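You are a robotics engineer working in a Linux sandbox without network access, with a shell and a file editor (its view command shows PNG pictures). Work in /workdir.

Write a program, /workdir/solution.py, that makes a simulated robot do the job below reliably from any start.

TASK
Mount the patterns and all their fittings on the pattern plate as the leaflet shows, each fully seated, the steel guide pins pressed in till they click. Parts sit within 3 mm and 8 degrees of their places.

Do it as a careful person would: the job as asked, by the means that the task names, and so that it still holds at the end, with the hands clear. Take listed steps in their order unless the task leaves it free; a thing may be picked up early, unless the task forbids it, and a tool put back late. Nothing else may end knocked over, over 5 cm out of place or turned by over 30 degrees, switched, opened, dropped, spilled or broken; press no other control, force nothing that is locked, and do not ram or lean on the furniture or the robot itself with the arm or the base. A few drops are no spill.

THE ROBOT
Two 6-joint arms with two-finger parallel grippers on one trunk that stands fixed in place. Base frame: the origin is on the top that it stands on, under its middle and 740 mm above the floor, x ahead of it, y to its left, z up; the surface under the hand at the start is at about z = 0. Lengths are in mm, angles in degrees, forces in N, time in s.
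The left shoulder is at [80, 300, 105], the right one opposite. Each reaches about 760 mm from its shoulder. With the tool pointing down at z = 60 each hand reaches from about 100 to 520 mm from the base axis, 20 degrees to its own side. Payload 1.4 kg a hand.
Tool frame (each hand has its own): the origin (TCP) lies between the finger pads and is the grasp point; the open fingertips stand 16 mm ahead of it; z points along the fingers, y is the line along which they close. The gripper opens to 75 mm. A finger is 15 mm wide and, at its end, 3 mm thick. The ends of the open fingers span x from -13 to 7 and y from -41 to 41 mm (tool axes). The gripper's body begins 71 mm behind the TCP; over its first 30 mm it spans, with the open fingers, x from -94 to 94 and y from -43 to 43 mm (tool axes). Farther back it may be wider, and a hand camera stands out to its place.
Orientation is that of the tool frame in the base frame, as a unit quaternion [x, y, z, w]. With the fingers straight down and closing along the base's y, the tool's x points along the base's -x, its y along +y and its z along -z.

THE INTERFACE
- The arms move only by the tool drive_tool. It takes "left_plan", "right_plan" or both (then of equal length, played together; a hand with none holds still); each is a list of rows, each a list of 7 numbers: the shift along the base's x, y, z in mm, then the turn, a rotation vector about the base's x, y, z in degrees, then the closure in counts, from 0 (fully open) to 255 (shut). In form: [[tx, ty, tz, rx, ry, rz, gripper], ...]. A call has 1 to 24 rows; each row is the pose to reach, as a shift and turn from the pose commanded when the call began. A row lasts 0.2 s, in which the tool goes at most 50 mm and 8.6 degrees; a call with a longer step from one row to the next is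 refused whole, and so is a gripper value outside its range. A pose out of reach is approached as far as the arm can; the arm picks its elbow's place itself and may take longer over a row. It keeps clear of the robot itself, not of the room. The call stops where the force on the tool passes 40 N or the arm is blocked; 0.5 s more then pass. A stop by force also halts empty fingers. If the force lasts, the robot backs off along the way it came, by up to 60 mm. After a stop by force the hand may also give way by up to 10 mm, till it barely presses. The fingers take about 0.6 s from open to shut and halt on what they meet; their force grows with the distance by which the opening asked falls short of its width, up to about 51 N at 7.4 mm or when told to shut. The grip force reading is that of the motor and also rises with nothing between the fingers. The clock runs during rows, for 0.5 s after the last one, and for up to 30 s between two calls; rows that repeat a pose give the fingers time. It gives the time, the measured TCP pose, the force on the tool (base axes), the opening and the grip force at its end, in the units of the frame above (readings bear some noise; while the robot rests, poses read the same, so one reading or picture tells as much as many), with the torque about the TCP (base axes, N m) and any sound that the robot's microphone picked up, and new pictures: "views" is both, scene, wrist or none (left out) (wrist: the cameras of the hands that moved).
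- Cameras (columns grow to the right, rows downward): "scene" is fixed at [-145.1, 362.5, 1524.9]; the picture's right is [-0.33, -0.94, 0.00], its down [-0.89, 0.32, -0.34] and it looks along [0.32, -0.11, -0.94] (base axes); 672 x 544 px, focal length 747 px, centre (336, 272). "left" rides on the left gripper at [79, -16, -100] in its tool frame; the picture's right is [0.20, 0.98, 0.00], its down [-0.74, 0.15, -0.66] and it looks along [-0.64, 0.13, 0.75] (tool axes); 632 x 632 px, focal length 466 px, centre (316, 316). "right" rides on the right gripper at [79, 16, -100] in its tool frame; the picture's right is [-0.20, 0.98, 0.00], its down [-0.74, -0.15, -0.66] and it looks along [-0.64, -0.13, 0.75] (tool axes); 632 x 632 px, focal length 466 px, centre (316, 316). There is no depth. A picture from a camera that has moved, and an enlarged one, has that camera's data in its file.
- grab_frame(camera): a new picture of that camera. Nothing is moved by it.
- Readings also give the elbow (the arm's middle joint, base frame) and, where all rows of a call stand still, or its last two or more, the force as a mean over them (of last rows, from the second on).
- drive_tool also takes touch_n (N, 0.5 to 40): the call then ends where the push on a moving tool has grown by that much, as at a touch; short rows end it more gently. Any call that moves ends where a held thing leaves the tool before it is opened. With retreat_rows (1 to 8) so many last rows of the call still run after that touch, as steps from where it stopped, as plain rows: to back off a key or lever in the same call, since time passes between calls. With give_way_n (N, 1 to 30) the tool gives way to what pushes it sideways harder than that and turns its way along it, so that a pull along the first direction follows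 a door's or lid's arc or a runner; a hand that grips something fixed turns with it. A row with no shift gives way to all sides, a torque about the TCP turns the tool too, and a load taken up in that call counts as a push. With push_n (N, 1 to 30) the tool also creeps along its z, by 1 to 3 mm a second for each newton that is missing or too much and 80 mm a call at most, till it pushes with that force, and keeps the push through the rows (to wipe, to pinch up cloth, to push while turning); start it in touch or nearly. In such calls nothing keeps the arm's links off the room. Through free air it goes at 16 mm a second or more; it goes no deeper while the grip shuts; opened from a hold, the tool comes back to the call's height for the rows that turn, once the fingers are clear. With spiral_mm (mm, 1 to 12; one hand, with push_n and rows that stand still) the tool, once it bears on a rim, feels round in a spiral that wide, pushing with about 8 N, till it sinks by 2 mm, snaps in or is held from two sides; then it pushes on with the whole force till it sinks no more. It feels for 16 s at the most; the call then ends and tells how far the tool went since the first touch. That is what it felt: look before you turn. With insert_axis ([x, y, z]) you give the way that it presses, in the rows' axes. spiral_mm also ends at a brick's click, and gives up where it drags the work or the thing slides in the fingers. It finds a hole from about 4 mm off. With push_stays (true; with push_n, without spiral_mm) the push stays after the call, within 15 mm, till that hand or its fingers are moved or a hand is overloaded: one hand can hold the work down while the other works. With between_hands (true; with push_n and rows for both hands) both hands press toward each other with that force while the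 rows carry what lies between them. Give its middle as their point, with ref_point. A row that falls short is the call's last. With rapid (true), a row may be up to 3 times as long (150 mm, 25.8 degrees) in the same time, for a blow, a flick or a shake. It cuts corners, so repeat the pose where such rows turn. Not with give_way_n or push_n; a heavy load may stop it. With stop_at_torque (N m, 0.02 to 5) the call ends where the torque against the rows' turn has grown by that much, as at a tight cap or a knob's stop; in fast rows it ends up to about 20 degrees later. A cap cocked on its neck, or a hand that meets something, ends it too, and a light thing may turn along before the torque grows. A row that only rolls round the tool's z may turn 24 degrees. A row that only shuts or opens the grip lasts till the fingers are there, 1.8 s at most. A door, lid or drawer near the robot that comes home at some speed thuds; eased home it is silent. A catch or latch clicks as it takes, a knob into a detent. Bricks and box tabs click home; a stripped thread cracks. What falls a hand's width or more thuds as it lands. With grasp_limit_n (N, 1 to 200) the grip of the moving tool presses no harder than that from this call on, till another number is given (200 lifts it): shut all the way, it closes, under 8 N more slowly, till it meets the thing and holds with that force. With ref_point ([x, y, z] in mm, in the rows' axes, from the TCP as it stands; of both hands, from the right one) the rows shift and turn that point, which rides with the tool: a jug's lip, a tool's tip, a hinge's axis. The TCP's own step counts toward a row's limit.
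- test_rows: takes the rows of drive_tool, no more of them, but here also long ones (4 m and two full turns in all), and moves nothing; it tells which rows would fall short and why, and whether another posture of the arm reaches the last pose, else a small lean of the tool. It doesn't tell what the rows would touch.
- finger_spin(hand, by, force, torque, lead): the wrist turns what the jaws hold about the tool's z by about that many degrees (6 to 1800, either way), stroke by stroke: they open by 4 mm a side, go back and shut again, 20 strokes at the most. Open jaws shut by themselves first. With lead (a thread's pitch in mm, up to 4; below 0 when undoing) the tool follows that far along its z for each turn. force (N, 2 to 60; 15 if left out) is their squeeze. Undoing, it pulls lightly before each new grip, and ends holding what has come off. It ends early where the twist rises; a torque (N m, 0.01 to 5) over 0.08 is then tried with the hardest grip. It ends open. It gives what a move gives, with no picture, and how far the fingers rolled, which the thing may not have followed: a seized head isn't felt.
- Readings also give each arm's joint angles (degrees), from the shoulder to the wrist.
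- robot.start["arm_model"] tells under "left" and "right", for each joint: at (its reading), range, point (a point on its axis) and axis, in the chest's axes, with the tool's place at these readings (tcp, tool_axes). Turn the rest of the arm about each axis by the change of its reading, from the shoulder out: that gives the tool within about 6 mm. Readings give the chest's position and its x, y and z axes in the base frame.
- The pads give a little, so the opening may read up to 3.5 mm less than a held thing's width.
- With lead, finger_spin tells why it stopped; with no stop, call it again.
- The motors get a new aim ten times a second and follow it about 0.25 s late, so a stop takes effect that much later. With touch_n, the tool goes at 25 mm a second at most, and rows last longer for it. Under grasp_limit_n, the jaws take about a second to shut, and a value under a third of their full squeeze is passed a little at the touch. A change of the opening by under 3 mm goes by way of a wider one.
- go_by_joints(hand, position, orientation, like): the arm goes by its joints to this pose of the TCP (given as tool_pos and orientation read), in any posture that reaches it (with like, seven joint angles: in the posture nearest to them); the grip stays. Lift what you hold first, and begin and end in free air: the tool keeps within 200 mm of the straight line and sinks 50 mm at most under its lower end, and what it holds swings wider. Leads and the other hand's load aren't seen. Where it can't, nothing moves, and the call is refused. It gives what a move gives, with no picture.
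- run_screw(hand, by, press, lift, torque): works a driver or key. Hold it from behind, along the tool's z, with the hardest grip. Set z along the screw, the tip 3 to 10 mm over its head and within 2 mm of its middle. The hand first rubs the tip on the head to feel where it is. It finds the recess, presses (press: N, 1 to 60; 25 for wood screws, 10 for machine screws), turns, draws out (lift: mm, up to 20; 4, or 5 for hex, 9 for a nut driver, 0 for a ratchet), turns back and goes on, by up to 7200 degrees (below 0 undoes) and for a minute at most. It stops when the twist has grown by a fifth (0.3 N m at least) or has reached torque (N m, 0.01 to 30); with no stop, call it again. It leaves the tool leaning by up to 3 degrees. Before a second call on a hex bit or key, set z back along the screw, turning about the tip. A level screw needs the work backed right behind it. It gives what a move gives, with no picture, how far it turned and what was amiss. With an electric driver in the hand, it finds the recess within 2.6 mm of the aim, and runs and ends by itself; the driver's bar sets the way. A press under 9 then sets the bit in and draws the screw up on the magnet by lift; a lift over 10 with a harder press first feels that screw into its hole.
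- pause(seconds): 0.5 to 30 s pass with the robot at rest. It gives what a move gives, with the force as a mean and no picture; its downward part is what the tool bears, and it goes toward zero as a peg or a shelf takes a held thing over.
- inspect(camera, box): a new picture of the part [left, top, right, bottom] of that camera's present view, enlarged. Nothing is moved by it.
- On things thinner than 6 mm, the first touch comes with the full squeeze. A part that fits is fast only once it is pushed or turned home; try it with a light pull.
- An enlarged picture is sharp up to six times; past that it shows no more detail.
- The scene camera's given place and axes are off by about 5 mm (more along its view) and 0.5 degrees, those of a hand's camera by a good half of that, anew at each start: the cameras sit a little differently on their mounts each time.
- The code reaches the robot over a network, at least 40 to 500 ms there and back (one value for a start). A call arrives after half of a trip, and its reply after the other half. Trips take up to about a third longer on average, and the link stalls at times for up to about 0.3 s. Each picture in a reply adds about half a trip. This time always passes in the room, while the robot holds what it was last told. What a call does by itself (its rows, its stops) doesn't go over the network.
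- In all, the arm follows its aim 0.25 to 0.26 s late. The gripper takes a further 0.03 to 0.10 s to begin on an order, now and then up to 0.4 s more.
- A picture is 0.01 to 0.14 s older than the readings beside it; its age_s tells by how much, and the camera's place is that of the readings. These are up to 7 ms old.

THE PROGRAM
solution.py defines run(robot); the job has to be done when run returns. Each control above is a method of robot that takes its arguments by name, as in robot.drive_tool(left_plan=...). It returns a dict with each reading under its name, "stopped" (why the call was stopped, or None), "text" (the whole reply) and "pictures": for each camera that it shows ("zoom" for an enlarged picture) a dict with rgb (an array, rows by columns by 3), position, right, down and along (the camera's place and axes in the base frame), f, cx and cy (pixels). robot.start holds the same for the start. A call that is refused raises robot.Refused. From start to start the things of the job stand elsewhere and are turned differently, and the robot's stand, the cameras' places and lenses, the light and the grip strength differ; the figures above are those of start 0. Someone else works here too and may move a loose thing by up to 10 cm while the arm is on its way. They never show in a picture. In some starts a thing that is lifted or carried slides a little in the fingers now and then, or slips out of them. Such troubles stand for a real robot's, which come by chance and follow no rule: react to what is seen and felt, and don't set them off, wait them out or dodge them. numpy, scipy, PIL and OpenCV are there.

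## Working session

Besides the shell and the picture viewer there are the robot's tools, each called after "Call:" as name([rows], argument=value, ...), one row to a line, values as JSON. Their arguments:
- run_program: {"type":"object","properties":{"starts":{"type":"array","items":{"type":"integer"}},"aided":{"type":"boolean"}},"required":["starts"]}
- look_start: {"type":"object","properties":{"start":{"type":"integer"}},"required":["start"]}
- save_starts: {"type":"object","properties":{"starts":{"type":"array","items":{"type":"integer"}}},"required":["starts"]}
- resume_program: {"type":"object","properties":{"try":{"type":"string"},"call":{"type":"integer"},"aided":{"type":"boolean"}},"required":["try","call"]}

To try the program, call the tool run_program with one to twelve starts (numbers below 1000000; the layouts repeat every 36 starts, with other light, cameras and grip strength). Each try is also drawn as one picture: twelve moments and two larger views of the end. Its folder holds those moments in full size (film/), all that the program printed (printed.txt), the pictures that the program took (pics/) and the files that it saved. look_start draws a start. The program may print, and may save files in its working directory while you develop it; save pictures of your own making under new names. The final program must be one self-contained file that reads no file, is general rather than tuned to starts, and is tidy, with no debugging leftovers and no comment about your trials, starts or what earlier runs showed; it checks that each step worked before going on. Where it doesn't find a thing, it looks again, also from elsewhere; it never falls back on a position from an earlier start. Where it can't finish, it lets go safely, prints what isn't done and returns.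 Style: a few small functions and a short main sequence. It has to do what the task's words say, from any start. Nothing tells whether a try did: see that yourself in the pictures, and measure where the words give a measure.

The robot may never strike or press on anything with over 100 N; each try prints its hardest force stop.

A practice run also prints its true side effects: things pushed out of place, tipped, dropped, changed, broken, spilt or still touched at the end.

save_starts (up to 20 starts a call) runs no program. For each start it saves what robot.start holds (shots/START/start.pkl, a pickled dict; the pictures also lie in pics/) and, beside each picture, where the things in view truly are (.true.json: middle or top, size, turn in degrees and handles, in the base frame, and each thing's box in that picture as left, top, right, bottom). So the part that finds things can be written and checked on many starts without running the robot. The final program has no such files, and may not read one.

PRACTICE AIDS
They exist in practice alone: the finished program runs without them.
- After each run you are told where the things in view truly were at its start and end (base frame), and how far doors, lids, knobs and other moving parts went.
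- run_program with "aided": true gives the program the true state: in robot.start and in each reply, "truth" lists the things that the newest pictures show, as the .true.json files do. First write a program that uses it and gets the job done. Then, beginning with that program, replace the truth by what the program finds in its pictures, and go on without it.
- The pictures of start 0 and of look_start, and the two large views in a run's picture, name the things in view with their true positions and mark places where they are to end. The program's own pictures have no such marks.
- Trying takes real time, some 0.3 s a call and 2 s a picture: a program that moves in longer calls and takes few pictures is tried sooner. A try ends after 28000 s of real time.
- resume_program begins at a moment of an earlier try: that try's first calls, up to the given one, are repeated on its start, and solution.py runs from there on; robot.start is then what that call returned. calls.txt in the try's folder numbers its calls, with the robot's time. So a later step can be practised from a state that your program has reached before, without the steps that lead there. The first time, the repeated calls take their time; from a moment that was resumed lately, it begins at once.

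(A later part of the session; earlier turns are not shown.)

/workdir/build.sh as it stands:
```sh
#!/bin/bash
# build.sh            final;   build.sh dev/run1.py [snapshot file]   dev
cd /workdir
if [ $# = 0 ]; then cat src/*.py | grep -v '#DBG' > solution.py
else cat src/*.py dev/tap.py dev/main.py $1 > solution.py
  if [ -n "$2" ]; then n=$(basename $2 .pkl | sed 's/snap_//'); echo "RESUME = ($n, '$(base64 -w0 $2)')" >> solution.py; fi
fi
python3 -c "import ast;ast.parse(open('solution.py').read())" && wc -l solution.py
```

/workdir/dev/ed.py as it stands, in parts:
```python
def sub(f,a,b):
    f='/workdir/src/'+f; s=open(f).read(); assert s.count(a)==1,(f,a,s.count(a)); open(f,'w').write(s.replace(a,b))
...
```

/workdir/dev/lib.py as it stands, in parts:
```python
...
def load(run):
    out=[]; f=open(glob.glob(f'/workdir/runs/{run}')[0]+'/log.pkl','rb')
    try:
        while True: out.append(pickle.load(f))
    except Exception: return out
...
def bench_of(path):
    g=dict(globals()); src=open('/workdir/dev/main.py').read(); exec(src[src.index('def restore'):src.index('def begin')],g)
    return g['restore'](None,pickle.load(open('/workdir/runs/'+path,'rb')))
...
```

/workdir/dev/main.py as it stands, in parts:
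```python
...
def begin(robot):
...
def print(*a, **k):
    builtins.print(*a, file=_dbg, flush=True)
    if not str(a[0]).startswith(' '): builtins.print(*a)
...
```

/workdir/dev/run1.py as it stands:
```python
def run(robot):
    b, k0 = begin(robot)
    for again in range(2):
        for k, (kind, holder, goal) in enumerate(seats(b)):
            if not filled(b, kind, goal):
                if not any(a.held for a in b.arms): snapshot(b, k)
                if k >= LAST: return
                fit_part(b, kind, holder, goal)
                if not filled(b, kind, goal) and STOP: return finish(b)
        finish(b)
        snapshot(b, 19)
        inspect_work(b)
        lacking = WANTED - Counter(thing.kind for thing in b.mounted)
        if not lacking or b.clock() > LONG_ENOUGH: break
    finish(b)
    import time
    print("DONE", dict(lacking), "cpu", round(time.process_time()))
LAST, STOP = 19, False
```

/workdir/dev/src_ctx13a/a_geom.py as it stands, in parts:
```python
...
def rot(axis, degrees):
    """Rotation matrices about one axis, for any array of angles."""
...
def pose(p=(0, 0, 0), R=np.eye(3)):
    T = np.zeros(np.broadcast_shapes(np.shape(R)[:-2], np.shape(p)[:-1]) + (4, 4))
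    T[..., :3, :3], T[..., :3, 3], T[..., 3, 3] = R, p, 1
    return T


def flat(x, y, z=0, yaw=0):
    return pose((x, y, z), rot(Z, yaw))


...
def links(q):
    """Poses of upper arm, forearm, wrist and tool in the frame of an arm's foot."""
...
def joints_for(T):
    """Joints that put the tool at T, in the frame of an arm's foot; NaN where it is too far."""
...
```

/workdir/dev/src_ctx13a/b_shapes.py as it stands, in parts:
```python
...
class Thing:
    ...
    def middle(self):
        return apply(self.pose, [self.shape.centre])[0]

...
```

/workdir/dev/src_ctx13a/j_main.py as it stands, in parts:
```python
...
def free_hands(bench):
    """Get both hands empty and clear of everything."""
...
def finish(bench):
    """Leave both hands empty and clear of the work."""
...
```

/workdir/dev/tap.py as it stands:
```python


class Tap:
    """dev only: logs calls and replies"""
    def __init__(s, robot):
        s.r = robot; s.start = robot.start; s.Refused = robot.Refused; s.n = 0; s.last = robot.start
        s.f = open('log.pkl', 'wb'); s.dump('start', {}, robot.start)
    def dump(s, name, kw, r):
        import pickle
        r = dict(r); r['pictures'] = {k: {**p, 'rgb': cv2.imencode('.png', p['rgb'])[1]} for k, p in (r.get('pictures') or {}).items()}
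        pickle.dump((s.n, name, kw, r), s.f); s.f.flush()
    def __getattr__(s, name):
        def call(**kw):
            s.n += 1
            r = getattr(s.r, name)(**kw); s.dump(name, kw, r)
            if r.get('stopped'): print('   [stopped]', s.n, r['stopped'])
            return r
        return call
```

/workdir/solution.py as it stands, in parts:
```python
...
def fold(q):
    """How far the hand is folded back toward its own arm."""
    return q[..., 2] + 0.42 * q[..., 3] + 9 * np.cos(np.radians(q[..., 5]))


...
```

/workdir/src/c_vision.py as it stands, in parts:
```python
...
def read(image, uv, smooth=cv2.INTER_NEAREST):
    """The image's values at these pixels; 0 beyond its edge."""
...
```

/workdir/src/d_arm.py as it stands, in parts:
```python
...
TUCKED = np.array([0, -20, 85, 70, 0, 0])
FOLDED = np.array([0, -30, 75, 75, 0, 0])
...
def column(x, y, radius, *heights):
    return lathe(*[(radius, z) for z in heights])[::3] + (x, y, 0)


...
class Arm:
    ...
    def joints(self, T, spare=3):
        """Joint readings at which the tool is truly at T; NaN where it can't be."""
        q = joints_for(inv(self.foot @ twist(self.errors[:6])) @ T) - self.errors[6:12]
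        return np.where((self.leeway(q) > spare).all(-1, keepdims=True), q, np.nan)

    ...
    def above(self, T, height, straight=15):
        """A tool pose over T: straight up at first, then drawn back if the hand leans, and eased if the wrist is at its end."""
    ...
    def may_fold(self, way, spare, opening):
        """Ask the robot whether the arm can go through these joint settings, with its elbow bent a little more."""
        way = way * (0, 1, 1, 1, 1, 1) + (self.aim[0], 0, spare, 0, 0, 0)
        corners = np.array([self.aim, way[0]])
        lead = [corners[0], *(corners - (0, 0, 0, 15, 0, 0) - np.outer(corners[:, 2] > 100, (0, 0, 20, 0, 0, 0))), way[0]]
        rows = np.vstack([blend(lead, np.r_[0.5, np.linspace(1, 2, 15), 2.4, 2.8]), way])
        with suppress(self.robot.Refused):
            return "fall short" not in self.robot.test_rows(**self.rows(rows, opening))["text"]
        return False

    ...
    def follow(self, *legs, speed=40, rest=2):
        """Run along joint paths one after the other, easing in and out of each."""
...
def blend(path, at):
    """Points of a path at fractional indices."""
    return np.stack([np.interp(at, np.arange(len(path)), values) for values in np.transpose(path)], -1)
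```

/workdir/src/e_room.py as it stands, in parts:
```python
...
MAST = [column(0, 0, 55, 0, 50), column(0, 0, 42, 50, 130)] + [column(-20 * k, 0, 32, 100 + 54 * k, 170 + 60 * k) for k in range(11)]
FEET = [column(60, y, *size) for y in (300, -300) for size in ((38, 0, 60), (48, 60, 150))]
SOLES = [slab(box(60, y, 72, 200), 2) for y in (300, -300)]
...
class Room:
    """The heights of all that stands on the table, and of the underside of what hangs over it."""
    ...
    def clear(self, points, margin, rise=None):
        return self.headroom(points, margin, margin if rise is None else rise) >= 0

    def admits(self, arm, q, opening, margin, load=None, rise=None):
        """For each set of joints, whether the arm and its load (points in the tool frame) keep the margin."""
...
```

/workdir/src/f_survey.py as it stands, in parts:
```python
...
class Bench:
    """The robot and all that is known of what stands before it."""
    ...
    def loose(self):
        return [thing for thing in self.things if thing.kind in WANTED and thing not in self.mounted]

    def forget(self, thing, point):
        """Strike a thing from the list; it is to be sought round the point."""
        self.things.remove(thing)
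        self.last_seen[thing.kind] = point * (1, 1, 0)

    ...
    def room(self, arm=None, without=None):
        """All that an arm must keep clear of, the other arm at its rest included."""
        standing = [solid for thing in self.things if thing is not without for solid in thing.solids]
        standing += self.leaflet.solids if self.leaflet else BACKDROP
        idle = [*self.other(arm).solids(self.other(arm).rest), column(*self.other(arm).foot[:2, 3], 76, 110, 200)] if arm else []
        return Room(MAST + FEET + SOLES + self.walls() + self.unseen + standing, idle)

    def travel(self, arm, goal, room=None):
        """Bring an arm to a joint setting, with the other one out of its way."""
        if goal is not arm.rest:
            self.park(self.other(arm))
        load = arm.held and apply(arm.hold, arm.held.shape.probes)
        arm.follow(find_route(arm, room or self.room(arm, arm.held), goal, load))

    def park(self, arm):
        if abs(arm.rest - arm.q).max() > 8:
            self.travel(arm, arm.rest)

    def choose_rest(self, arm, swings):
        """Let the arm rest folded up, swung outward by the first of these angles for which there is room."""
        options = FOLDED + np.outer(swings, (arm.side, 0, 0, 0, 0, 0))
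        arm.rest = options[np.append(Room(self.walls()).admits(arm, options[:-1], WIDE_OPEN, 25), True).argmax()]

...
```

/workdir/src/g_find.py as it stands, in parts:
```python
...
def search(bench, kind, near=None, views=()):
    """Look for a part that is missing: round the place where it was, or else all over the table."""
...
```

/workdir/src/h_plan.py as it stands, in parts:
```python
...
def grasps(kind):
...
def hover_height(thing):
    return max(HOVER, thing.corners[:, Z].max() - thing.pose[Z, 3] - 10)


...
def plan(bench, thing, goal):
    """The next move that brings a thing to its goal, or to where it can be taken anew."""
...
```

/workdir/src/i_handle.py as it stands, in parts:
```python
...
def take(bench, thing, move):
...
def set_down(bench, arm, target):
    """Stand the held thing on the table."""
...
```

```bash
cd /workdir && cat > dev/probe20.py <<'E'
def run(robot):
    import pickle, re, builtins
    np.set_printoptions(precision=1, suppress=True, linewidth=200)
    b = Bench(robot); b.unseen = []
    for arm in b.arms:
        arm.follow(arm.q + (TUCKED - arm.q) * (0, 0.5, 0.5, 0.5, 0, 0))
        b.choose_rest(arm, (70, 35, 0)); b.park(arm)
    arm = b.arms[1]; t = Thing("riser pin", flat(-19, -259, 0)); o = grasps("riser pin")
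    tools = t.pose @ o.tool; tools = tools[(abs(tools[:, Z, Y]) < 0.55) & (tools[:, Z, Z] < -0.5)]
    way = arm.joints(np.array([arm.above(tools, h) for h in (0, 15, hover_height(t))]), 1.5)
    q = arm.joints(tools) + 0 * way.sum(0)
    adm = np.flatnonzero(b.room(arm).admits(arm, q, 42, 2, rise=1)); out = []
    texts = []; real = robot.test_rows
    class R:
        Refused = robot.Refused
        def test_rows(s, **k):
            r = real(**k); texts.append(r["text"]); return r
    arm.robot = R()
    for k in adm[::max(1, len(adm) // 130)]:
        for spare in (0,):
            texts.clear(); ok = arm.may_fold(way[::-1, k], spare, 42)
            out.append((way[:, k], tools[k], spare, ok, texts[-1] if texts else 'refused'))
    pickle.dump(out, open('probe.pkl', 'wb'))
    builtins.print(len(adm), len(out), sum(x[3] for x in out), arm.aim)
E
./build.sh dev/probe20.py; cat > /tmp/r21.py <<'E'
exec(open('/workdir/dev/lib.py').read())
b=bench_of('050_start56/snap_200.pkl')
t=Thing("riser pin", flat(-19, -259, 0)); o=grasps('riser pin'); arm=b.arms[0]
tools=t.pose@o.tool
tools=tools[(abs(tools[:, Z, Y]) < 0.55) & (tools[:, Z, Z] < -0.5)]
way=arm.joints(np.array([arm.above(tools,h) for h in (0,15,hover_height(t))]),1.5)
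q=arm.joints(tools)+0*way.sum(0)
A={name:R.admits(arm,q,42,2,rise=1) for name,R in (('mast',Room(MAST)),('feet',Room(FEET+SOLES)),('col',Room([],[column(60,-300,76,110,200)])))}
print((~np.isnan(q[:,0])).sum(),{k:v.sum() for k,v in A.items()},(A['mast']&A['feet']).sum(),(A['mast']&A['feet']&A['col']).sum())
for k in np.flatnonzero(A['mast']&A['feet'])[:20]: print(q[k].round(),tools[k,:3,3].round(),tools[k,:3,Z].round(2),A['col'][k])
E
python3 /tmp/r21.py
```

```text
2235 solution.py
344 {'mast': np.int64(43), 'feet': np.int64(77), 'col': np.int64(9)} 0 0
```

Call:
run_program(starts=[128])

```text
start 128: the program ran to its end; ended at 26 s after 135 calls; force stops 0; side effects: none; picture: runs/052_start128/film.png
truly, at the start (base frame, mm): flange pattern middle [166.0, 450.0, 17.0], turned -51.0 degrees; wheel pattern middle [438.0, 293.0, 16.0], turned -155.0 degrees; bearing pattern middle [-34.0, 212.0, 25.0], turned 15.0 degrees; lever pattern middle [470.0, 502.0, 16.0], turned 92.0 degrees; sprue base middle [560.0, -136.0, 13.0], turned 1.0 degrees; runner bar middle [29.0, 499.0, 12.0], turned 28.0 degrees; runner bar middle [370.0, 582.0, 12.0], turned -55.0 degrees; gate block middle [445.0, -72.0, 9.0], turned -135.0 degrees; gate block middle [363.0, -437.0, 9.0], turned 50.0 degrees; gate block middle [227.0, -167.0, 9.0], turned -92.0 degrees; gate block middle [412.0, 40.0, 9.0], turned 99.0 degrees; core print middle [339.0, -369.0, 16.0], turned 7.0 degrees; core print middle [242.0, -123.0, 16.0], turned 24.0 degrees; riser pin middle [462.0, -13.0, 31.0], turned -143.0 degrees; riser pin middle [-19.0, -259.0, 31.0], turned -153.0 degrees; sprue pin middle [369.0, -153.0, 41.0], turned -94.0 degrees
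truly, at the end (base frame, mm): flange pattern middle [166.0, 450.0, 17.0], turned -51.0 degrees; wheel pattern middle [438.0, 293.0, 16.0], turned -155.0 degrees; bearing pattern middle [-34.0, 212.0, 25.0], turned 15.0 degrees; lever pattern middle [470.0, 502.0, 16.0], turned 92.0 degrees; sprue base middle [560.0, -136.0, 13.0], turned 1.0 degrees; runner bar middle [29.0, 499.0, 12.0], turned 28.0 degrees; runner bar middle [370.0, 582.0, 12.0], turned -55.0 degrees; gate block middle [445.0, -72.0, 9.0], turned -135.0 degrees; gate block middle [363.0, -437.0, 9.0], turned 50.0 degrees; gate block middle [227.0, -167.0, 9.0], turned -92.0 degrees; gate block middle [412.0, 40.0, 9.0], turned 99.0 degrees; core print middle [339.0, -369.0, 16.0], turned 7.0 degrees; core print middle [242.0, -123.0, 16.0], turned 24.0 degrees; riser pin middle [462.0, -13.0, 31.0], turned -143.0 degrees; riser pin middle [-19.0, -259.0, 31.0], turned -153.0 degrees; sprue pin middle [369.0, -153.0, 41.0], turned -94.0 degrees
261 131 0 [-70. -30.  75.  75.   0.   0.]
```

```bash
cd /workdir && cp dev/final_051.py solution.py && cat > /tmp/p.py <<'E'
exec(open('/workdir/dev/lib.py').read())
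import re
out=pickle.load(open(sorted(glob.glob('runs/*_start128/probe.pkl'))[-1],'rb'))
print(Counter(re.sub(r'[-\d.]+','#',x[4])[:230] for x in out).most_common(5))
for way,T,spare,ok,text in sorted(out,key=lambda x:(not x[3],fold(x[0]).max()))[:45]:
    m=re.findall(r'row ([\d, ]+)\((.*?)[;)]',text)
    print(way[0].round(),fold(way).round(),T[2,3].round(),ok,[(a,c[:45]) for a,c in m][:2])
E
python3 /tmp/p.py
```

```text
[("right hand would fall short: row #, # (row #: the arm would meet the robot's body; short by # mm and # degrees; no clear posture reaches the last pose from here)", 114), ("right hand would fall short: row #, #, # (row #: the arm would meet the robot's body; short by # mm and # degrees; no clear posture reaches the last pose from here)", 8), ("right hand would fall short: row # (row #: the arm would meet the robot's body; short by # mm and # degrees; no clear posture reaches the last pose from here)", 6), ("right hand would fall short: row #, # (row #: the arm would meet the robot's body; short by # mm and # degrees; no clear posture reaches the last pose from here; it does with the tool turned by [#, #, #] degrees about the base axe", 3)]
[151.  25. 123.  81.  -1.   1.] [166. 167. 164.] 45.0 False [('20, 21 ', "row 20: the arm would meet the robot's body")]
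[151.  20. 125.  79.  -1.   1.] [168. 167. 165.] 46.0 False [('20, 21 ', "row 20: the arm would meet the robot's body")]
[161.  24. 125.  81.   3.  -3.] [168. 167. 163.] 45.0 False [('20, 21 ', "row 20: the arm would meet the robot's body")]
[161.  21. 126.  77.   3.  -3.] [168. 167. 165.] 38.0 False [('20, 21 ', "row 20: the arm would meet the robot's body")]
[151.  23. 124.  83.  -1.   1.] [168. 167. 162.] 54.0 False [('20, 21 ', "row 20: the arm would meet the robot's body")]
[161.  24. 123.  83.   3.  -3.] [167. 168. 163.] 54.0 False [('21 ', "row 21: the arm would meet the robot's body")]
[141.  24. 125.  81.  -5.   4.] [168. 168. 163.] 45.0 False [('20, 21 ', "row 20: the arm would meet the robot's body")]
[141.  21. 127.  77.  -4.   4.] [168. 167. 165.] 38.0 False [('20, 21 ', "row 20: the arm would meet the robot's body")]
[141.  23. 123.  83.  -5.   4.] [167. 168. 163.] 54.0 False [('20, 21 ', "row 20: the arm would meet the robot's body")]
[151.  24. 125.  81.  -1.   1.] [168. 167. 163.] 45.0 False [('20, 21 ', "row 20: the arm would meet the robot's body")]
[161.  19. 125.  81.   3.  -3.] [168. 168. 164.] 55.0 False [('21 ', "row 21: the arm would meet the robot's body")]
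[141.  18. 125.  81.  -4.   4.] [168. 169. 164.] 55.0 False [('20, 21 ', "row 20: the arm would meet the robot's body")]
[160.  21. 127.  77.   3.  -3.] [169. 167. 164.] 38.0 False [('20, 21 ', "row 20: the arm would meet the robot's body")]
[151.  18. 126.  81.  -1.   1.] [169. 168. 163.] 55.0 False [('20, 21 ', "row 20: the arm would meet the robot's body")]
[151.  16. 128.  76.  -1.   1.] [169. 168. 165.] 38.0 False [('20, 21 ', "row 20: the arm would meet the robot's body")]
[160.  19. 127.  79.   3.  -3.] [169. 167. 164.] 46.0 False [('20, 21 ', "row 20: the arm would meet the robot's body")]
[141.  20. 128.  77.  -5.   5.] [169. 167. 164.] 38.0 False [('20, 21 ', "row 20: the arm would meet the robot's body")]
[161.  22. 125.  82.   3.  -3.] [169. 167. 162.] 54.0 False [('21 ', "row 21: the arm would meet the robot's body")]
[151.  14. 126.  80.  -1.   1.] [169. 168. 165.] 55.0 False [('20, 21 ', "row 20: the arm would meet the robot's body")]
[141.  19. 127.  79.  -5.   5.] [169. 167. 164.] 46.0 False [('20, 21 ', "row 20: the arm would meet the robot's body")]
[160.  15. 128.  77.   3.  -4.] [169. 168. 165.] 46.0 False [('20, 21 ', "row 20: the arm would meet the robot's body")]
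[141.  22. 126.  82.  -5.   4.] [169. 168. 162.] 54.0 False [('20, 21 ', "row 20: the arm would meet the robot's body")]
[142.  15. 128.  77.  -4.   5.] [169. 168. 165.] 46.0 False [('20, 21 ', "row 20: the arm would meet the robot's body")]
[160.  20. 128.  77.   3.  -3.] [169. 167. 164.] 38.0 False [('20, 21 ', "row 20: the arm would meet the robot's body")]
[151.  17. 127.  81.  -1.   1.] [170. 168. 163.] 55.0 False [('20, 21 ', "row 20: the arm would meet the robot's body")]
[160.  19. 128.  79.   3.  -3.] [170. 167. 164.] 46.0 False [('20, 21 ', "row 20: the arm would meet the robot's body")]
[142.  20. 129.  77.  -5.   5.] [170. 167. 164.] 38.0 False [('20, 21 ', "row 20: the arm would meet the robot's body")]
[151.  13. 127.  79.  -1.   1.] [170. 168. 164.] 55.0 False [('20, 21 ', "row 20: the arm would meet the robot's body")]
[160.  15. 129.  75.   3.  -4.] [170. 168. 164.] 38.0 False [('20, 21 ', "row 20: the arm would meet the robot's body")]
[142.  18. 128.  78.  -5.   5.] [170. 167. 164.] 46.0 False [('20, 21 ', "row 20: the arm would meet the robot's body")]
[160.  14. 129.  77.   3.  -4.] [170. 168. 164.] 46.0 False [('20, 21 ', "row 20: the arm would meet the robot's body")]
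[142.  15. 130.  75.  -4.   5.] [170. 168. 164.] 38.0 False [('20, 21 ', "row 20: the arm would meet the robot's body")]
[142.  14. 129.  77.  -4.   5.] [170. 168. 164.] 46.0 False [('20, 21 ', "row 20: the arm would meet the robot's body")]
[132.  15. 130.  74.  -8.   9.] [170. 169. 165.] 38.0 False [('20, 21 ', "row 20: the arm would meet the robot's body")]
[132.  12. 129.  79.  -8.   9.] [171. 169. 165.] 55.0 False [('20, 21 ', "row 20: the arm would meet the robot's body")]
[151.  12. 128.  79.  -1.   1.] [171. 168. 164.] 55.0 False [('20, 21 ', "row 20: the arm would meet the robot's body")]
[160.  15. 130.  75.   3.  -4.] [171. 168. 164.] 38.0 False [('20, 21 ', "row 20: the arm would meet the robot's body")]
[160.  13. 130.  77.   3.  -4.] [171. 168. 164.] 46.0 False [('20, 21 ', "row 20: the arm would meet the robot's body")]
[142.  14. 131.  75.  -4.   5.] [171. 168. 164.] 38.0 False [('20, 21 ', "row 20: the arm would meet the robot's body")]
[142.  13. 130.  77.  -4.   5.] [171. 168. 164.] 46.0 False [('20, 21 ', "row 20: the arm would meet the robot's body")]
[132.  11. 130.  78.  -8.   9.] [171. 169. 165.] 55.0 False [('20, 21 ', "row 20: the arm would meet the robot's body")]
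[151.   5. 132.  74.  -1.   1.] [172. 170. 164.] 46.0 False [('20, 21 ', "row 20: the arm would meet the robot's body")]
[160.   3. 131.  76.   3.  -4.] [172. 170. 165.] 55.0 False [('21 ', "row 21: the arm would meet the robot's body")]
[142.   3. 131.  76.  -4.   6.] [172. 170. 165.] 55.0 False [('20, 21 ', "row 20: the arm would meet the robot's body")]
[160.   6. 133.  72.   3.  -4.] [172. 170. 164.] 38.0 False [('20, 21 ', "row 20: the arm would meet the robot's body")]
```

```bash
cd /workdir && cat > /tmp/p.py <<'E'
exec(open('/workdir/dev/lib.py').read())
import re
out=pickle.load(open(sorted(glob.glob('runs/*_start128/probe.pkl'))[-1],'rb'))
rows=[]
for way,T,spare,ok,text in out:
    m=re.search(r'row ([\d, ]+)\(row (\d+).*?short by ([\d.]+) mm and ([\d.]+) deg',text)
    rows.append((m.group(1).strip(),float(m.group(3)),float(m.group(4)),way,T,text))
rows.sort(key=lambda r:(len(r[0]),r[1]))
for r in rows[:9]+rows[9:75:3]+rows[-11:]:
    way,T=r[3],r[4]; print(r[:3],way[0].round(),fold(way).round(),'r',norm(T[:2,3]-(60,-300)).round(),'z',T[2,3].round(),'lean',np.degrees(np.arccos(-T[2,2])).round())
print([r[5] for r in rows if 'turned' in r[5]][:3])
E
python3 /tmp/p.py; sed -n '/def follow/,$p' src/d_arm.py
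```

```text
('21', 16.0, 8.0) [161.  19. 125.  81.   3.  -3.] [168. 168. 164.] r 98.0 z 55.0 lean 45.0
('21', 17.0, 10.0) [161.  24. 123.  83.   3.  -3.] [167. 168. 163.] r 99.0 z 54.0 lean 50.0
('21', 17.0, 0.0) [160.   3. 131.  76.   3.  -4.] [172. 170. 165.] r 96.0 z 55.0 lean 30.0
('21', 20.0, 0.0) [160.   2. 132.  76.   3.  -4.] [172. 169. 164.] r 92.0 z 55.0 lean 30.0
('21', 21.0, 10.0) [161.  22. 125.  82.   3.  -3.] [169. 167. 162.] r 91.0 z 54.0 lean 50.0
('21', 21.0, 1.0) [160.   2. 132.  76.   3.  -5.] [173. 170. 165.] r 88.0 z 55.0 lean 30.0
('20, 21', 5.0, 1.0) [159.  -7. 135.  73.   2.  -5.] [174. 172. 166.] r 94.0 z 55.0 lean 20.0
('20, 21', 6.0, 4.0) [151.  13. 127.  79.  -1.   1.] [170. 168. 164.] r 94.0 z 55.0 lean 40.0
('20, 21', 6.0, 0.0) [145. -20. 140.  70.  -2.  10.] [178. 176. 170.] r 89.0 z 54.0 lean 10.0
('20, 21', 6.0, 3.0) [151.  17. 127.  81.  -1.   1.] [170. 168. 163.] r 91.0 z 55.0 lean 45.0
('20, 21', 6.0, 0.0) [138. -20. 140.  70.  -3.  17.] [178. 176. 170.] r 92.0 z 54.0 lean 10.0
('20, 21', 7.0, 3.0) [142.   2. 132.  76.  -4.   6.] [173. 170. 165.] r 92.0 z 55.0 lean 30.0
('20, 21', 7.0, 4.0) [132.  11. 131.  78.  -8.  10.] [172. 169. 165.] r 90.0 z 55.0 lean 40.0
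('20, 21', 7.0, 1.0) [151.  -9. 136.  73.  -0.   1.] [176. 173. 166.] r 87.0 z 55.0 lean 20.0
('20, 21', 7.0, 3.0) [142.   3. 131.  76.  -4.   6.] [172. 170. 165.] r 96.0 z 55.0 lean 30.0
('20, 21', 8.0, 4.0) [161.  24. 125.  81.   3.  -3.] [168. 167. 163.] r 95.0 z 45.0 lean 50.0
('20, 21', 8.0, 5.0) [160.  19. 128.  79.   3.  -3.] [170. 167. 164.] r 91.0 z 46.0 lean 45.0
('20, 21', 8.0, 1.0) [159.  -8. 136.  73.   2.  -6.] [175. 172. 166.] r 91.0 z 55.0 lean 20.0
('20, 21', 8.0, 4.0) [141.  18. 125.  81.  -4.   4.] [168. 169. 164.] r 98.0 z 55.0 lean 45.0
('20, 21', 9.0, 5.0) [160.  15. 128.  77.   3.  -4.] [169. 168. 165.] r 98.0 z 46.0 lean 40.0
('20, 21', 10.0, 3.0) [168.   2. 135.  73.   6. -10.] [174. 171. 165.] r 88.0 z 46.0 lean 30.0
('20, 21', 11.0, 0.0) [167.  -9. 138.  70.   4. -12.] [176. 174. 166.] r 90.0 z 46.0 lean 20.0
('20, 21', 13.0, 8.0) [160.  21. 127.  77.   3.  -3.] [169. 167. 164.] r 95.0 z 38.0 lean 45.0
('20, 21', 14.0, 7.0) [151.  24. 125.  81.  -1.   1.] [168. 167. 163.] r 91.0 z 45.0 lean 50.0
('20, 21', 14.0, 0.0) [151. -19. 139.  70.  -0.   1.] [177. 175. 169.] r 93.0 z 54.0 lean 10.0
('20, 21', 15.0, 0.0) [159.  -8. 138.  70.   2.  -6.] [176. 174. 166.] r 87.0 z 46.0 lean 20.0
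('20, 21', 15.0, 9.0) [161.  21. 126.  77.   3.  -3.] [168. 167. 165.] r 98.0 z 38.0 lean 45.0
('20, 21', 17.0, 10.0) [142.  14. 129.  77.  -4.   5.] [170. 168. 164.] r 94.0 z 46.0 lean 40.0
('20, 21', 17.0, 1.0) [119. -14. 142.  70.  -9.  27.] [179. 177. 170.] r 92.0 z 46.0 lean 20.0
('20, 21', 18.0, 11.0) [141.  19. 127.  79.  -5.   5.] [169. 167. 164.] r 94.0 z 46.0 lean 45.0
('20, 21', 18.0, 10.0) [142.  13. 130.  77.  -4.   5.] [171. 168. 164.] r 90.0 z 46.0 lean 40.0
('20, 21', 37.0, 11.0) [107. -10. 142.  74. -15.  28.] [181. 178. 172.] r 89.0 z 55.0 lean 30.0
('20, 21', 37.0, 2.0) [132. -23. 146.  66.  -5.  27.] [182. 180. 174.] r 86.0 z 37.0 lean 10.0
('20, 21', 40.0, 4.0) [110. -17. 146.  68. -11.  34.] [182. 180. 173.] r 90.0 z 38.0 lean 20.0
('19, 20, 21', 4.0, 1.0) [110. -19. 143.  72. -11.  34.] [181. 178. 172.] r 90.0 z 55.0 lean 20.0
('19, 20, 21', 5.0, 1.0) [124. -24. 146.  66.  -6.  34.] [181. 180. 174.] r 91.0 z 37.0 lean 10.0
('19, 20, 21', 6.0, 1.0) [124. -25. 143.  71.  -6.  34.] [180. 178. 172.] r 91.0 z 54.0 lean 10.0
('19, 20, 21', 12.0, 3.0) [137. -33. 146.  67.   0.  32.] [182. 180. 176.] r 90.0 z 44.0 lean 0.0
('19, 20, 21', 14.0, 3.0) [137. -33. 148.  65.   0.  32.] [183. 181. 177.] r 90.0 z 36.0 lean 0.0
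('19, 20, 21', 16.0, 3.0) [138. -34. 147.  67.   0.  33.] [183. 181. 176.] r 88.0 z 44.0 lean 0.0
('19, 20, 21', 16.0, 3.0) [138. -34. 145.  70.   0.  33.] [182. 180. 175.] r 88.0 z 53.0 lean 0.0
('19, 20, 21', 18.0, 4.0) [148. -44. 147.  68.   5.  28.] [183. 182. 177.] r 89.0 z 54.0 lean 10.0
["right hand would fall short: row 20, 21 (row 20: the arm would meet the robot's body; short by 15.0 mm and 9.0 degrees; no clear posture reaches the last pose from here; it does with the tool turned by [-9.0, 19.0, 21.0] degrees about the base axes)", "right hand would fall short: row 20, 21 (row 20: the arm would meet the robot's body; short by 24.0 mm and 10.0 degrees; no clear posture reaches the last pose from here; it does with the tool turned by [4.0, 21.0, 21.0] degrees about the base axes)", "right hand would fall short: row 20, 21 (row 20: the arm would meet the robot's body; short by 35.0 mm and 11.0 degrees; no clear posture reaches the last pose from here; it does with the tool turned by [5.0, 23.0, 19.0] degrees about the base axes)"]
    def follow(self, *legs, speed=40, rest=2):
        """Run along joint paths one after the other, easing in and out of each."""
        rows, start = [], self.aim
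        for leg in legs:
            leg = np.vstack([start, leg])
            dense = blend(leg, np.linspace(0, len(leg) - 1, 200))
            T = links(dense)[3]
            steps = gap(T[:-1], T[1:])
            loads = [norm(steps[:, :3], axis=1) / speed, norm(steps[:, 3:], axis=1) / 7, abs(np.diff(dense, axis=0)).max(1) / 7]
            effort = np.cumsum(np.r_[0, np.max(loads, 0) + 1e-6])
            ramp = np.arange(int(effort[-1] + 1.2) + (2 if effort[-1] > 1 else 0))
            pace = np.minimum(np.minimum(ramp, ramp[::-1]) + 1, 3)
            rows.append(blend(dense, np.interp(np.cumsum(pace) / pace.sum() * effort[-1], effort, np.arange(200))))
            start = leg[-1]
        self.drive(np.vstack(rows + [start] * rest))

    def line(self, T, shares):
        """Joints on the straight way from the aim to T."""
        here = self.tool(self.aim)
        steps = gap(here, T) * shares[:, None]
        path = self.joints(pose(here[:3, 3] + steps[:, :3], twist(steps)[:, :3, :3] @ here[:3, :3]), 0)
        if np.isnan(path).any():
            raise OutOfReach("the hand can't reach there")
        return path

    def glide(self, *poses):
        """Move the tool straight through some poses."""
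        for T in poses:
            self.follow(self.line(T, np.linspace(0.2, 1, 5)), rest=0)

    def withdraw(self):
        """Lift the tool a little: straight up where the arm can, else by folding it."""
        try:
            self.glide(lifted(self.tool(), 30))
        except Failure:
            self.follow(self.q + (TUCKED - self.q) * (0, 0.12, 0.04, 0.06, 0, 0))

    def creep(self, T, moving=3, strong=2, fading=10):
        """Move the tool to T over some rows, with a tremble that is strong at first and then fades."""
        rows = np.arange(strong + fading)
        swing = (-1) ** rows * np.interp(rows, (strong, rows[-1]), (1, 0))
        for size in (1, 0.5, 0.2):
            with suppress(OutOfReach):
                return self.drive(self.line(T, np.minimum((rows + 1) / moving, 1)) + np.outer(size * swing, TREMBLE))
        raise OutOfReach("the hand can't reach there")

    def settle(self, T, tolerance, tries=3):
        """Creep to T in free air, and learn from where the arm comes to rest how far it sags."""
        for _ in range(tries):
            self.creep(T)
            miss = gap(self.tool(), T)
            print("      settle", miss)  #DBG
            self.aim = self.aim + (self.q - self.aim) * (0.9 if norm(miss[:3]) > 2 else 0.6)
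            if norm(miss[:3] * (1, 1, 0.7)) < tolerance:
                return

    def pressing(self, T, point, force):
        """The aim with which the tool, held up at T, presses straight down at a point."""
        q = self.joints(T, 0)
        levers = (apply(self.tool(q + 0.01 * np.eye(6)) @ inv(T), [point])[:, 0, Z] - point[Z]) / np.radians(10)
        return self.tool(q - force * levers / STIFFNESS)

    def grip(self, opening):
        self.opening = opening
        self.drive(np.array([self.aim] * 2))

    def blank_view(self, q):
        """What the open hand's camera would have before it with these joints, but for the picture."""
        view = View(self.lens, self.camera(q))
        view.paint(view.open, apply(self.tool(q), gripper_solids(WIDE_OPEN)), 0)
        return view

    def look(self, others=()):
        """A picture of the hand's camera, in which the robot itself is masked."""
        picture = self.robot.grab_frame(camera=self.name)["pictures"][self.name]
        self.refine(camera_pose(picture) @ inv(self.mount))
        view = View(picture, self.camera(self.q))
        view.arm, view.q = self, self.q
        if self.held:
            self.held.pose = self.tool() @ self.hold
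        view.paint(view.open, apply(self.tool(), gripper_solids(self.width)), 0, 3)
        view.paint(view.open, self.solids(self.q)[:-4] + list(others), 0)
        return view


def blend(path, at):
    """Points of a path at fractional indices."""
    return np.stack([np.interp(at, np.arange(len(path)), values) for values in np.transpose(path)], -1)
```

```bash
cd /workdir && cat > /tmp/p.py <<'E'
exec(open('/workdir/dev/lib.py').read())
import re
out=pickle.load(open(sorted(glob.glob('runs/*_start128/probe.pkl'))[-1],'rb'))
Q=np.array([o[0][0] for o in out]); print(Q.min(0),Q.max(0))
for way,T,spare,ok,text in out:
    m=re.search(r'turned by \[(.*?)\]',text)
    if m:
        q=way[0]*(0,1,1,1,1,1)+(-70,0,0,0,0,0); T0=links(q)[3]
        T1=T0.copy(); T1[:3,:3]=Rotation.from_rotvec(eval(m.group(1)),degrees=True).as_matrix()@T0[:3,:3]
        q1=joints_for(T1); print(q.round(),'->',q1.round(),fold(q1).round(),'r',norm(T1[:2,3]).round(),T1[2,3].round(),'z axis',(rot(Z,70)@T1[:3,Z]).round(2),'y axis z',T1[Z,Y].round(2))
b=bench_of('050_start56/snap_200.pkl'); arm=b.arms[1]; arm.errors=arm.errors*0
t=Thing("riser pin", flat(-19, -259, 0)); o=grasps('riser pin')
tools=t.pose@o.tool
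q=arm.joints(tools); ok=~np.isnan(q[:,0]); print(ok.sum())
for k in np.flatnonzero(ok&(abs(q[:,5])>45))[::6]: print(q[k].round(),fold(q[k]).round(),tools[k,2,3].round(),tools[k,:3,Z].round(2),[bool(R.admits(arm,q[k][None],42,2,rise=1)[0]) for R in (Room(MAST),Room(FEET+SOLES))])
E
python3 /tmp/p.py
```

```text
[ 89.36 -43.54 123.11  64.55 -22.06 -15.36] [168.82  25.28 148.05  83.2    5.78  33.63]
[-70.   6. 143.  72. -21.  22.] -> [-49.  21. 132.  79.  -9.  34.] 173.0 r 89.0 46.0 z axis [-0.78 -0.12 -0.61] y axis z -0.36
[-70.   0. 144.  71. -20.  25.] -> [-49.  17. 133.  79.  -8.  38.] 173.0 r 89.0 46.0 z axis [-0.74 -0.14 -0.66] y axis z -0.39
[-70.  21. 126.  77.   3.  -3.] -> [-50.  24. 128.  77.  18.  11.] 170.0 r 98.0 38.0 z axis [-0.57 -0.54 -0.62] y axis z -0.35
1040
[113. -34. 149.  71.  -8.  52.] 184.0 45.0 [-0.09 -0.15 -0.98] [True, False]
[146. -44. 149.  77.  10. 101.] 180.0 45.0 [ 0.12  0.12 -0.98] [True, False]
[159. -44. 149.  74. -10. -80.] 181.0 45.0 [-0.09 -0.15 -0.98] [True, False]
[140. -50. 150.  72. -19. -69.] 184.0 45.0 [-0.3  -0.17 -0.94] [True, False]
[128. -48. 151.  77.   0.  98.] 182.0 44.0 [ 0.  0. -1.] [True, False]
[148. -45. 149.  73.  10.  73.] 182.0 45.0 [ 0.04  0.17 -0.98] [True, False]
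[ 157.  -43.  149.   79.   -9. -114.] 178.0 45.0 [-0.   -0.17 -0.98] [True, False]
[ 137.  -41.  148.   78.  -19. -104.] 179.0 45.0 [-0.17 -0.3  -0.94] [True, False]
[122. -45. 150.  74.   0.  77.] 183.0 44.0 [ 0.  0. -1.] [True, False]
[145. -44. 149.  69.   8.  54.] 183.0 45.0 [ 0.    0.17 -0.98] [True, False]
[163. -41. 148.  78.  19. 104.] 179.0 45.0 [ 0.17  0.3  -0.94] [True, False]
[ 143.  -39.  148.   80.  -18. -114.] 177.0 45.0 [-0.09 -0.33 -0.94] [True, False]
[125. -48. 149.  79.   0.  95.] 182.0 53.0 [ 0.  0. -1.] [True, False]
[146. -44. 147.  74.   9.  71.] 181.0 54.0 [ 0.04  0.17 -0.98] [True, False]
[ 159.  -44.  147.   81.   -9. -111.] 177.0 54.0 [-0.   -0.17 -0.98] [True, False]
[140. -49. 148.  74. -19. -69.] 183.0 54.0 [-0.3  -0.17 -0.94] [True, False]
[114. -35. 147.  74.  -8.  54.] 184.0 54.0 [-0.09 -0.15 -0.98] [True, False]
[148. -44. 147.  77.  10.  88.] 179.0 54.0 [ 0.09  0.15 -0.98] [True, False]
[157. -44. 147.  78. -10. -98.] 178.0 54.0 [-0.04 -0.17 -0.98] [True, False]
[139. -53. 149.  73. -16. -54.] 185.0 54.0 [-0.33 -0.09 -0.94] [True, False]
[105. -39. 149.  75.  -9.  60.] 185.0 54.0 [-0.12 -0.12 -0.98] [True, False]
[128. -38. 146.  72.   0.  53.] 182.0 53.0 [ 0.  0. -1.] [True, False]
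[161. -44. 147.  73.  -9. -64.] 181.0 54.0 [-0.12 -0.12 -0.98] [True, False]
[163. -48. 148.  74.  19.  72.] 182.0 54.0 [ 0.    0.34 -0.94] [True, False]
[ 143.  -39.  146.   82.  -18. -114.] 176.0 54.0 [-0.09 -0.33 -0.94] [True, False]
[127. -41. 151.  70.   0.  67.] 184.0 36.0 [ 0.  0. -1.] [True, False]
[158. -44. 151.  67.  -8. -52.] 185.0 37.0 [-0.15 -0.09 -0.98] [True, False]
[166. -44. 151.  74.  20.  91.] 182.0 37.0 [ 0.09  0.33 -0.94] [True, False]
[128. -48. 153.  75.   0.  98.] 183.0 36.0 [ 0.  0. -1.] [True, False]
[148. -44. 151.  71.  10.  73.] 183.0 37.0 [ 0.04  0.17 -0.98] [True, False]
[168. -40. 150.  77.  19. 109.] 179.0 37.0 [ 0.17  0.3  -0.94] [True, False]
[114. -47. 153.  77. -30. -97.] 184.0 36.0 [-0.43 -0.25 -0.87] [True, False]
[125. -41. 151.  70.   0.  65.] 184.0 36.0 [ 0.  0. -1.] [True, False]
[160. -44. 151.  67.  -8. -50.] 184.0 37.0 [-0.15 -0.09 -0.98] [True, False]
[163. -45. 151.  73.  20.  88.] 182.0 37.0 [ 0.09  0.33 -0.94] [True, False]
[ 121.  -41.  151.   78.  -29. -106.] 181.0 36.0 [-0.35 -0.35 -0.87] [True, False]
```

```bash
cd /workdir && python3 - <<'E'
s=open('dev/probe20.py').read()
s=s.replace('''    texts = []; real''','''    b.travel(arm, FOLDED + (150, 0, 0, 0, 0, 0))
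    texts = []; real''').replace('''texts.clear(); ok = arm.may_fold(way[::-1, k], spare, 42)''','''texts.clear(); ok = ask(arm, way[::-1, k], spare, 42)''')
s='''def ask(self, way, spare, opening):
    way = way + (0, 0, spare, 0, 0, 0)
    corners = np.array([self.aim, way[0]])
    lead = [corners[0], *(corners - (0, 0, 0, 15, 0, 0) - np.outer(corners[:, 2] > 100, (0, 0, 20, 0, 0, 0))), way[0]]
    rows = np.vstack([blend(lead, np.r_[0.5, np.linspace(1, 2, 15), 2.4, 2.8]), way])
    with suppress(self.robot.Refused):
        return "fall short" not in self.robot.test_rows(**self.rows(rows, opening))["text"]
    return False
'''+s
open('dev/probe21.py','w').write(s)
E
./build.sh dev/probe21.py
```

```text
2244 solution.py
```

Call:
run_program(starts=[128])

```text
start 128: the program ran to its end; ended at 34 s after 137 calls; force stops 0; side effects: none; picture: runs/053_start128/film.png
truly, at the start (base frame, mm): flange pattern middle [166.0, 450.0, 17.0], turned -51.0 degrees; wheel pattern middle [438.0, 293.0, 16.0], turned -155.0 degrees; bearing pattern middle [-34.0, 212.0, 25.0], turned 15.0 degrees; lever pattern middle [470.0, 502.0, 16.0], turned 92.0 degrees; sprue base middle [560.0, -136.0, 13.0], turned 1.0 degrees; runner bar middle [29.0, 499.0, 12.0], turned 28.0 degrees; runner bar middle [370.0, 582.0, 12.0], turned -55.0 degrees; gate block middle [445.0, -72.0, 9.0], turned -135.0 degrees; gate block middle [363.0, -437.0, 9.0], turned 50.0 degrees; gate block middle [227.0, -167.0, 9.0], turned -92.0 degrees; gate block middle [412.0, 40.0, 9.0], turned 99.0 degrees; core print middle [339.0, -369.0, 16.0], turned 7.0 degrees; core print middle [242.0, -123.0, 16.0], turned 24.0 degrees; riser pin middle [462.0, -13.0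, 31.0], turned -143.0 degrees; riser pin middle [-19.0, -259.0, 31.0], turned -153.0 degrees; sprue pin middle [369.0, -153.0, 41.0], turned -94.0 degrees
truly, at the end (base frame, mm): flange pattern middle [166.0, 450.0, 17.0], turned -51.0 degrees; wheel pattern middle [438.0, 293.0, 16.0], turned -155.0 degrees; bearing pattern middle [-34.0, 212.0, 25.0], turned 15.0 degrees; lever pattern middle [470.0, 502.0, 16.0], turned 92.0 degrees; sprue base middle [560.0, -136.0, 13.0], turned 1.0 degrees; runner bar middle [29.0, 499.0, 12.0], turned 28.0 degrees; runner bar middle [370.0, 582.0, 12.0], turned -55.0 degrees; gate block middle [445.0, -72.0, 9.0], turned -135.0 degrees; gate block middle [363.0, -437.0, 9.0], turned 50.0 degrees; gate block middle [227.0, -167.0, 9.0], turned -92.0 degrees; gate block middle [412.0, 40.0, 9.0], turned 99.0 degrees; core print middle [339.0, -369.0, 16.0], turned 7.0 degrees; core print middle [242.0, -123.0, 16.0], turned 24.0 degrees; riser pin middle [462.0, -13.0, 31.0], turned -143.0 degrees; riser pin middle [-19.0, -259.0, 31.0], turned -153.0 degrees; sprue pin middle [369.0, -153.0, 41.0], turned -94.0 degrees
261 131 37 [150. -30.  75.  75.   0.   0.]
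```

```bash
cd /workdir && cp dev/final_051.py solution.py && cat > /tmp/p.py <<'E'
exec(open('/workdir/dev/lib.py').read())
import re
out=pickle.load(open(sorted(glob.glob('runs/*_start128/probe.pkl'))[-1],'rb'))
print(Counter(re.sub(r'[-\d.]+','#',x[4])[:130] for x in out).most_common(5))
S=sorted(out,key=lambda x:(not x[3],fold(x[0]).max())); n=sum(x[3] for x in out)
for way,T,spare,ok,text in S[:n:max(1,n//16)]+S[n:n+24:2]:
    m=re.findall(r'row ([\d, ]+)\(.*?short by ([\d.]+)',text)
    print(way[0].round(),fold(way).round(),'r',norm(T[:2,3]-(60,-300)).round(),T[2,3].round(),ok,m[:1])
E
python3 /tmp/p.py
```

```text
[('every row is in reach', 37), ("right hand would fall short: row # (row #: the arm would meet the robot's body; short by # mm and # degrees; no clear posture reac", 32), ("right hand would fall short: row #, # (row #: the arm would meet the robot's body; short by # mm and # degrees; no clear posture r", 27), ("right hand would fall short: row #, #, # (row #: the arm would meet the robot's body; short by # mm and # degrees; no clear postur", 10), ("right hand would fall short: row #, #, #, #, #, #, # (row #: the arm would meet the robot's body; short by # mm and # degrees; no ", 5)]
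[151.  25. 123.  81.  -1.   1.] [166. 167. 164.] r 99.0 45.0 True []
[161.  24. 125.  81.   3.  -3.] [168. 167. 163.] r 95.0 45.0 True []
[151.  23. 124.  83.  -1.   1.] [168. 167. 162.] r 95.0 54.0 True []
[141.  21. 127.  77.  -4.   4.] [168. 167. 165.] r 98.0 38.0 True []
[151.  24. 125.  81.  -1.   1.] [168. 167. 163.] r 91.0 45.0 True []
[141.  18. 125.  81.  -4.   4.] [168. 169. 164.] r 98.0 55.0 True []
[151.  18. 126.  81.  -1.   1.] [169. 168. 163.] r 95.0 55.0 True []
[160.  19. 127.  79.   3.  -3.] [169. 167. 164.] r 95.0 46.0 True []
[151.  14. 126.  80.  -1.   1.] [169. 168. 165.] r 98.0 55.0 True []
[142.  15. 128.  77.  -4.   5.] [169. 168. 165.] r 98.0 46.0 True []
[151.  17. 127.  81.  -1.   1.] [170. 168. 163.] r 91.0 55.0 True []
[151.  13. 127.  79.  -1.   1.] [170. 168. 164.] r 94.0 55.0 True []
[160.  14. 129.  77.   3.  -4.] [170. 168. 164.] r 94.0 46.0 True []
[160.  15. 130.  75.   3.  -4.] [171. 168. 164.] r 90.0 38.0 True []
[151.   5. 132.  74.  -1.   1.] [172. 170. 164.] r 96.0 46.0 True []
[142.   3. 131.  76.  -4.   6.] [172. 170. 165.] r 96.0 55.0 True []
[151.   4. 132.  74.  -1.   1.] [172. 170. 164.] r 92.0 46.0 True []
[143.  -8. 135.  73.  -3.   8.] [174. 172. 166.] r 94.0 55.0 True []
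[145. -20. 140.  70.  -2.  10.] [178. 176. 170.] r 89.0 54.0 True []
[141.  24. 125.  81.  -5.   4.] [168. 168. 163.] r 95.0 45.0 False [('21 ', '4.0')]
[141.  19. 127.  79.  -5.   5.] [169. 167. 164.] r 94.0 46.0 False [('21 ', '7.0')]
[142.  20. 129.  77.  -5.   5.] [170. 167. 164.] r 91.0 38.0 False [('21 ', '11.0')]
[142.  15. 130.  75.  -4.   5.] [170. 168. 164.] r 94.0 38.0 False [('21 ', '4.0')]
[132.  15. 130.  74.  -8.   9.] [170. 169. 165.] r 97.0 38.0 False [('20, 21 ', '3.0')]
[142.  14. 131.  75.  -4.   5.] [171. 168. 164.] r 90.0 38.0 False [('21 ', '10.0')]
[132.  11. 130.  78.  -8.   9.] [171. 169. 165.] r 93.0 55.0 False [('21 ', '13.0')]
[132.  11. 131.  78.  -8.  10.] [172. 169. 165.] r 90.0 55.0 False [('21 ', '16.0')]
[169.   3. 133.  73.   6. -10.] [173. 171. 165.] r 96.0 46.0 False [('21 ', '4.0')]
[133.   3. 134.  73.  -7.  12.] [173. 171. 165.] r 95.0 46.0 False [('21 ', '12.0')]
[160.   2. 132.  76.   3.  -5.] [173. 170. 165.] r 88.0 55.0 False [('21 ', '12.0')]
[142.   1. 133.  76.  -4.   6.] [173. 170. 165.] r 88.0 55.0 False [('21 ', '11.0')]
```

```bash
cd /workdir && cat > /tmp/e.py <<'E'
exec(open('/workdir/dev/ed.py').read())
sub('d_arm.py','''        way = way * (0, 1, 1, 1, 1, 1) + (self.aim[0], 0, spare, 0, 0, 0)
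''','''        way = way + (0, 0, spare, 0, 0, 0)
        if norm(links(way[-1])[3][:2, 3]) > 115:  # the yaw only matters close to the arm's foot
            way[:, 0] = self.aim[0]
''')
E
python3 /tmp/e.py; cat > dev/t20.py <<'E'
def run(robot):
    b, k0 = begin(robot)
    for _ in range(5):
        try:
            b.unseen = []
            free_hands(b)
            while b.last_seen: search(b, *b.last_seen.popitem())
            t = min((t for t in b.loose() if t.kind == 'riser pin'), key=lambda t: t.middle[0])
            n = b.robot.n
            move = plan(b, t, flat(170, -420, 0))
            print('plan', n, b.robot.n, t.middle, move.cost, move.arm.name, move.final, move.arm.joints(t.pose @ move.grasp.tool, -90).round())
            if move.cost == np.inf:
                b.forget(t, t.middle); continue
            move.arm.shunned.append(move.arm.joints(t.pose @ move.grasp.tool, -90))
            take(b, t, move); print('taken', b.robot.n, move.arm.width)
            set_down(b, move.arm, move.target); print('set down', move.target[:3, 3]); break
        except Failure as f:
            print('FAILURE', b.robot.n, f)
    finish(b)
E
./build.sh dev/t20.py runs/050_start56/snap_200.pkl; tail -3 runs/050_start56/calls.txt; sed -n '/def drive/,/def follow/p' src/d_arm.py; grep -n 'def links' -A12 src/a_geom.py
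```

```text
2233 solution.py
198 499.1 s grab_frame
199 504.2 s drive_tool
200 504.4 s grab_frame
    def drive(self, path):
        """Send the joints through the path, a row for each entry."""
        for first in range(0, len(path), 24):
            rows = path[first:first + 24]
            try:
                self.note(self.robot.drive_tool(**self.rows(rows)))
            except self.robot.Refused as refusal:
                raise Failure("the robot refused a move") from refusal
            stopped, short = self.reply["stopped"], "out of reach" in self.reply["text"]
            self.aim = self.q if stopped or short else rows[-1]
            if self.held and (self.width < 6 or "left the tool" in str(stopped)):
                raise Failure("it slipped out of the fingers")
            if short:
                self.back_off(path[:first + 24])
                raise OutOfReach("the hand can't reach there")
            if stopped and "left the tool" not in stopped:
                raise Failure("the arm met something")

    def back_off(self, path):
        """Go back a few rows along a path on which the arm has come to a halt."""
        back = path[:abs(path - self.q).max(1).argmin()][::-1][:4]
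        if len(back):
            with suppress(self.robot.Refused):
                self.note(self.robot.drive_tool(**self.rows(np.vstack([(self.q + back[0]) / 2, back]))))
                self.aim = self.q

    def follow(self, *legs, speed=40, rest=2):
78:def links(q):
79-    """Poses of upper arm, forearm, wrist and tool in the frame of an arm's foot."""
80-    q = np.asarray(q, float)
81-    upper = pose(R=rot(Z, q[..., 0])) @ pose(SHOULDER, rot(Y, q[..., 1]))
82-    fore = upper @ pose((0, 0, UPPER_ARM), rot(Y, q[..., 2]))
83-    wrist = fore @ pose(FOREARM, rot(Y, q[..., 3]))
84-    return upper, fore, wrist, wrist @ pose((0, 0, WRIST), rot(X, q[..., 4]) @ rot(Z, q[..., 5])) @ pose(HAND)
85-
86-
87-def joints_for(T):
88-    """Joints that put the tool at T, in the frame of an arm's foot; NaN where it is too far."""
89-    R = T[..., :3, :3]
90-    w = T[..., :3, 3] - R @ HAND
```

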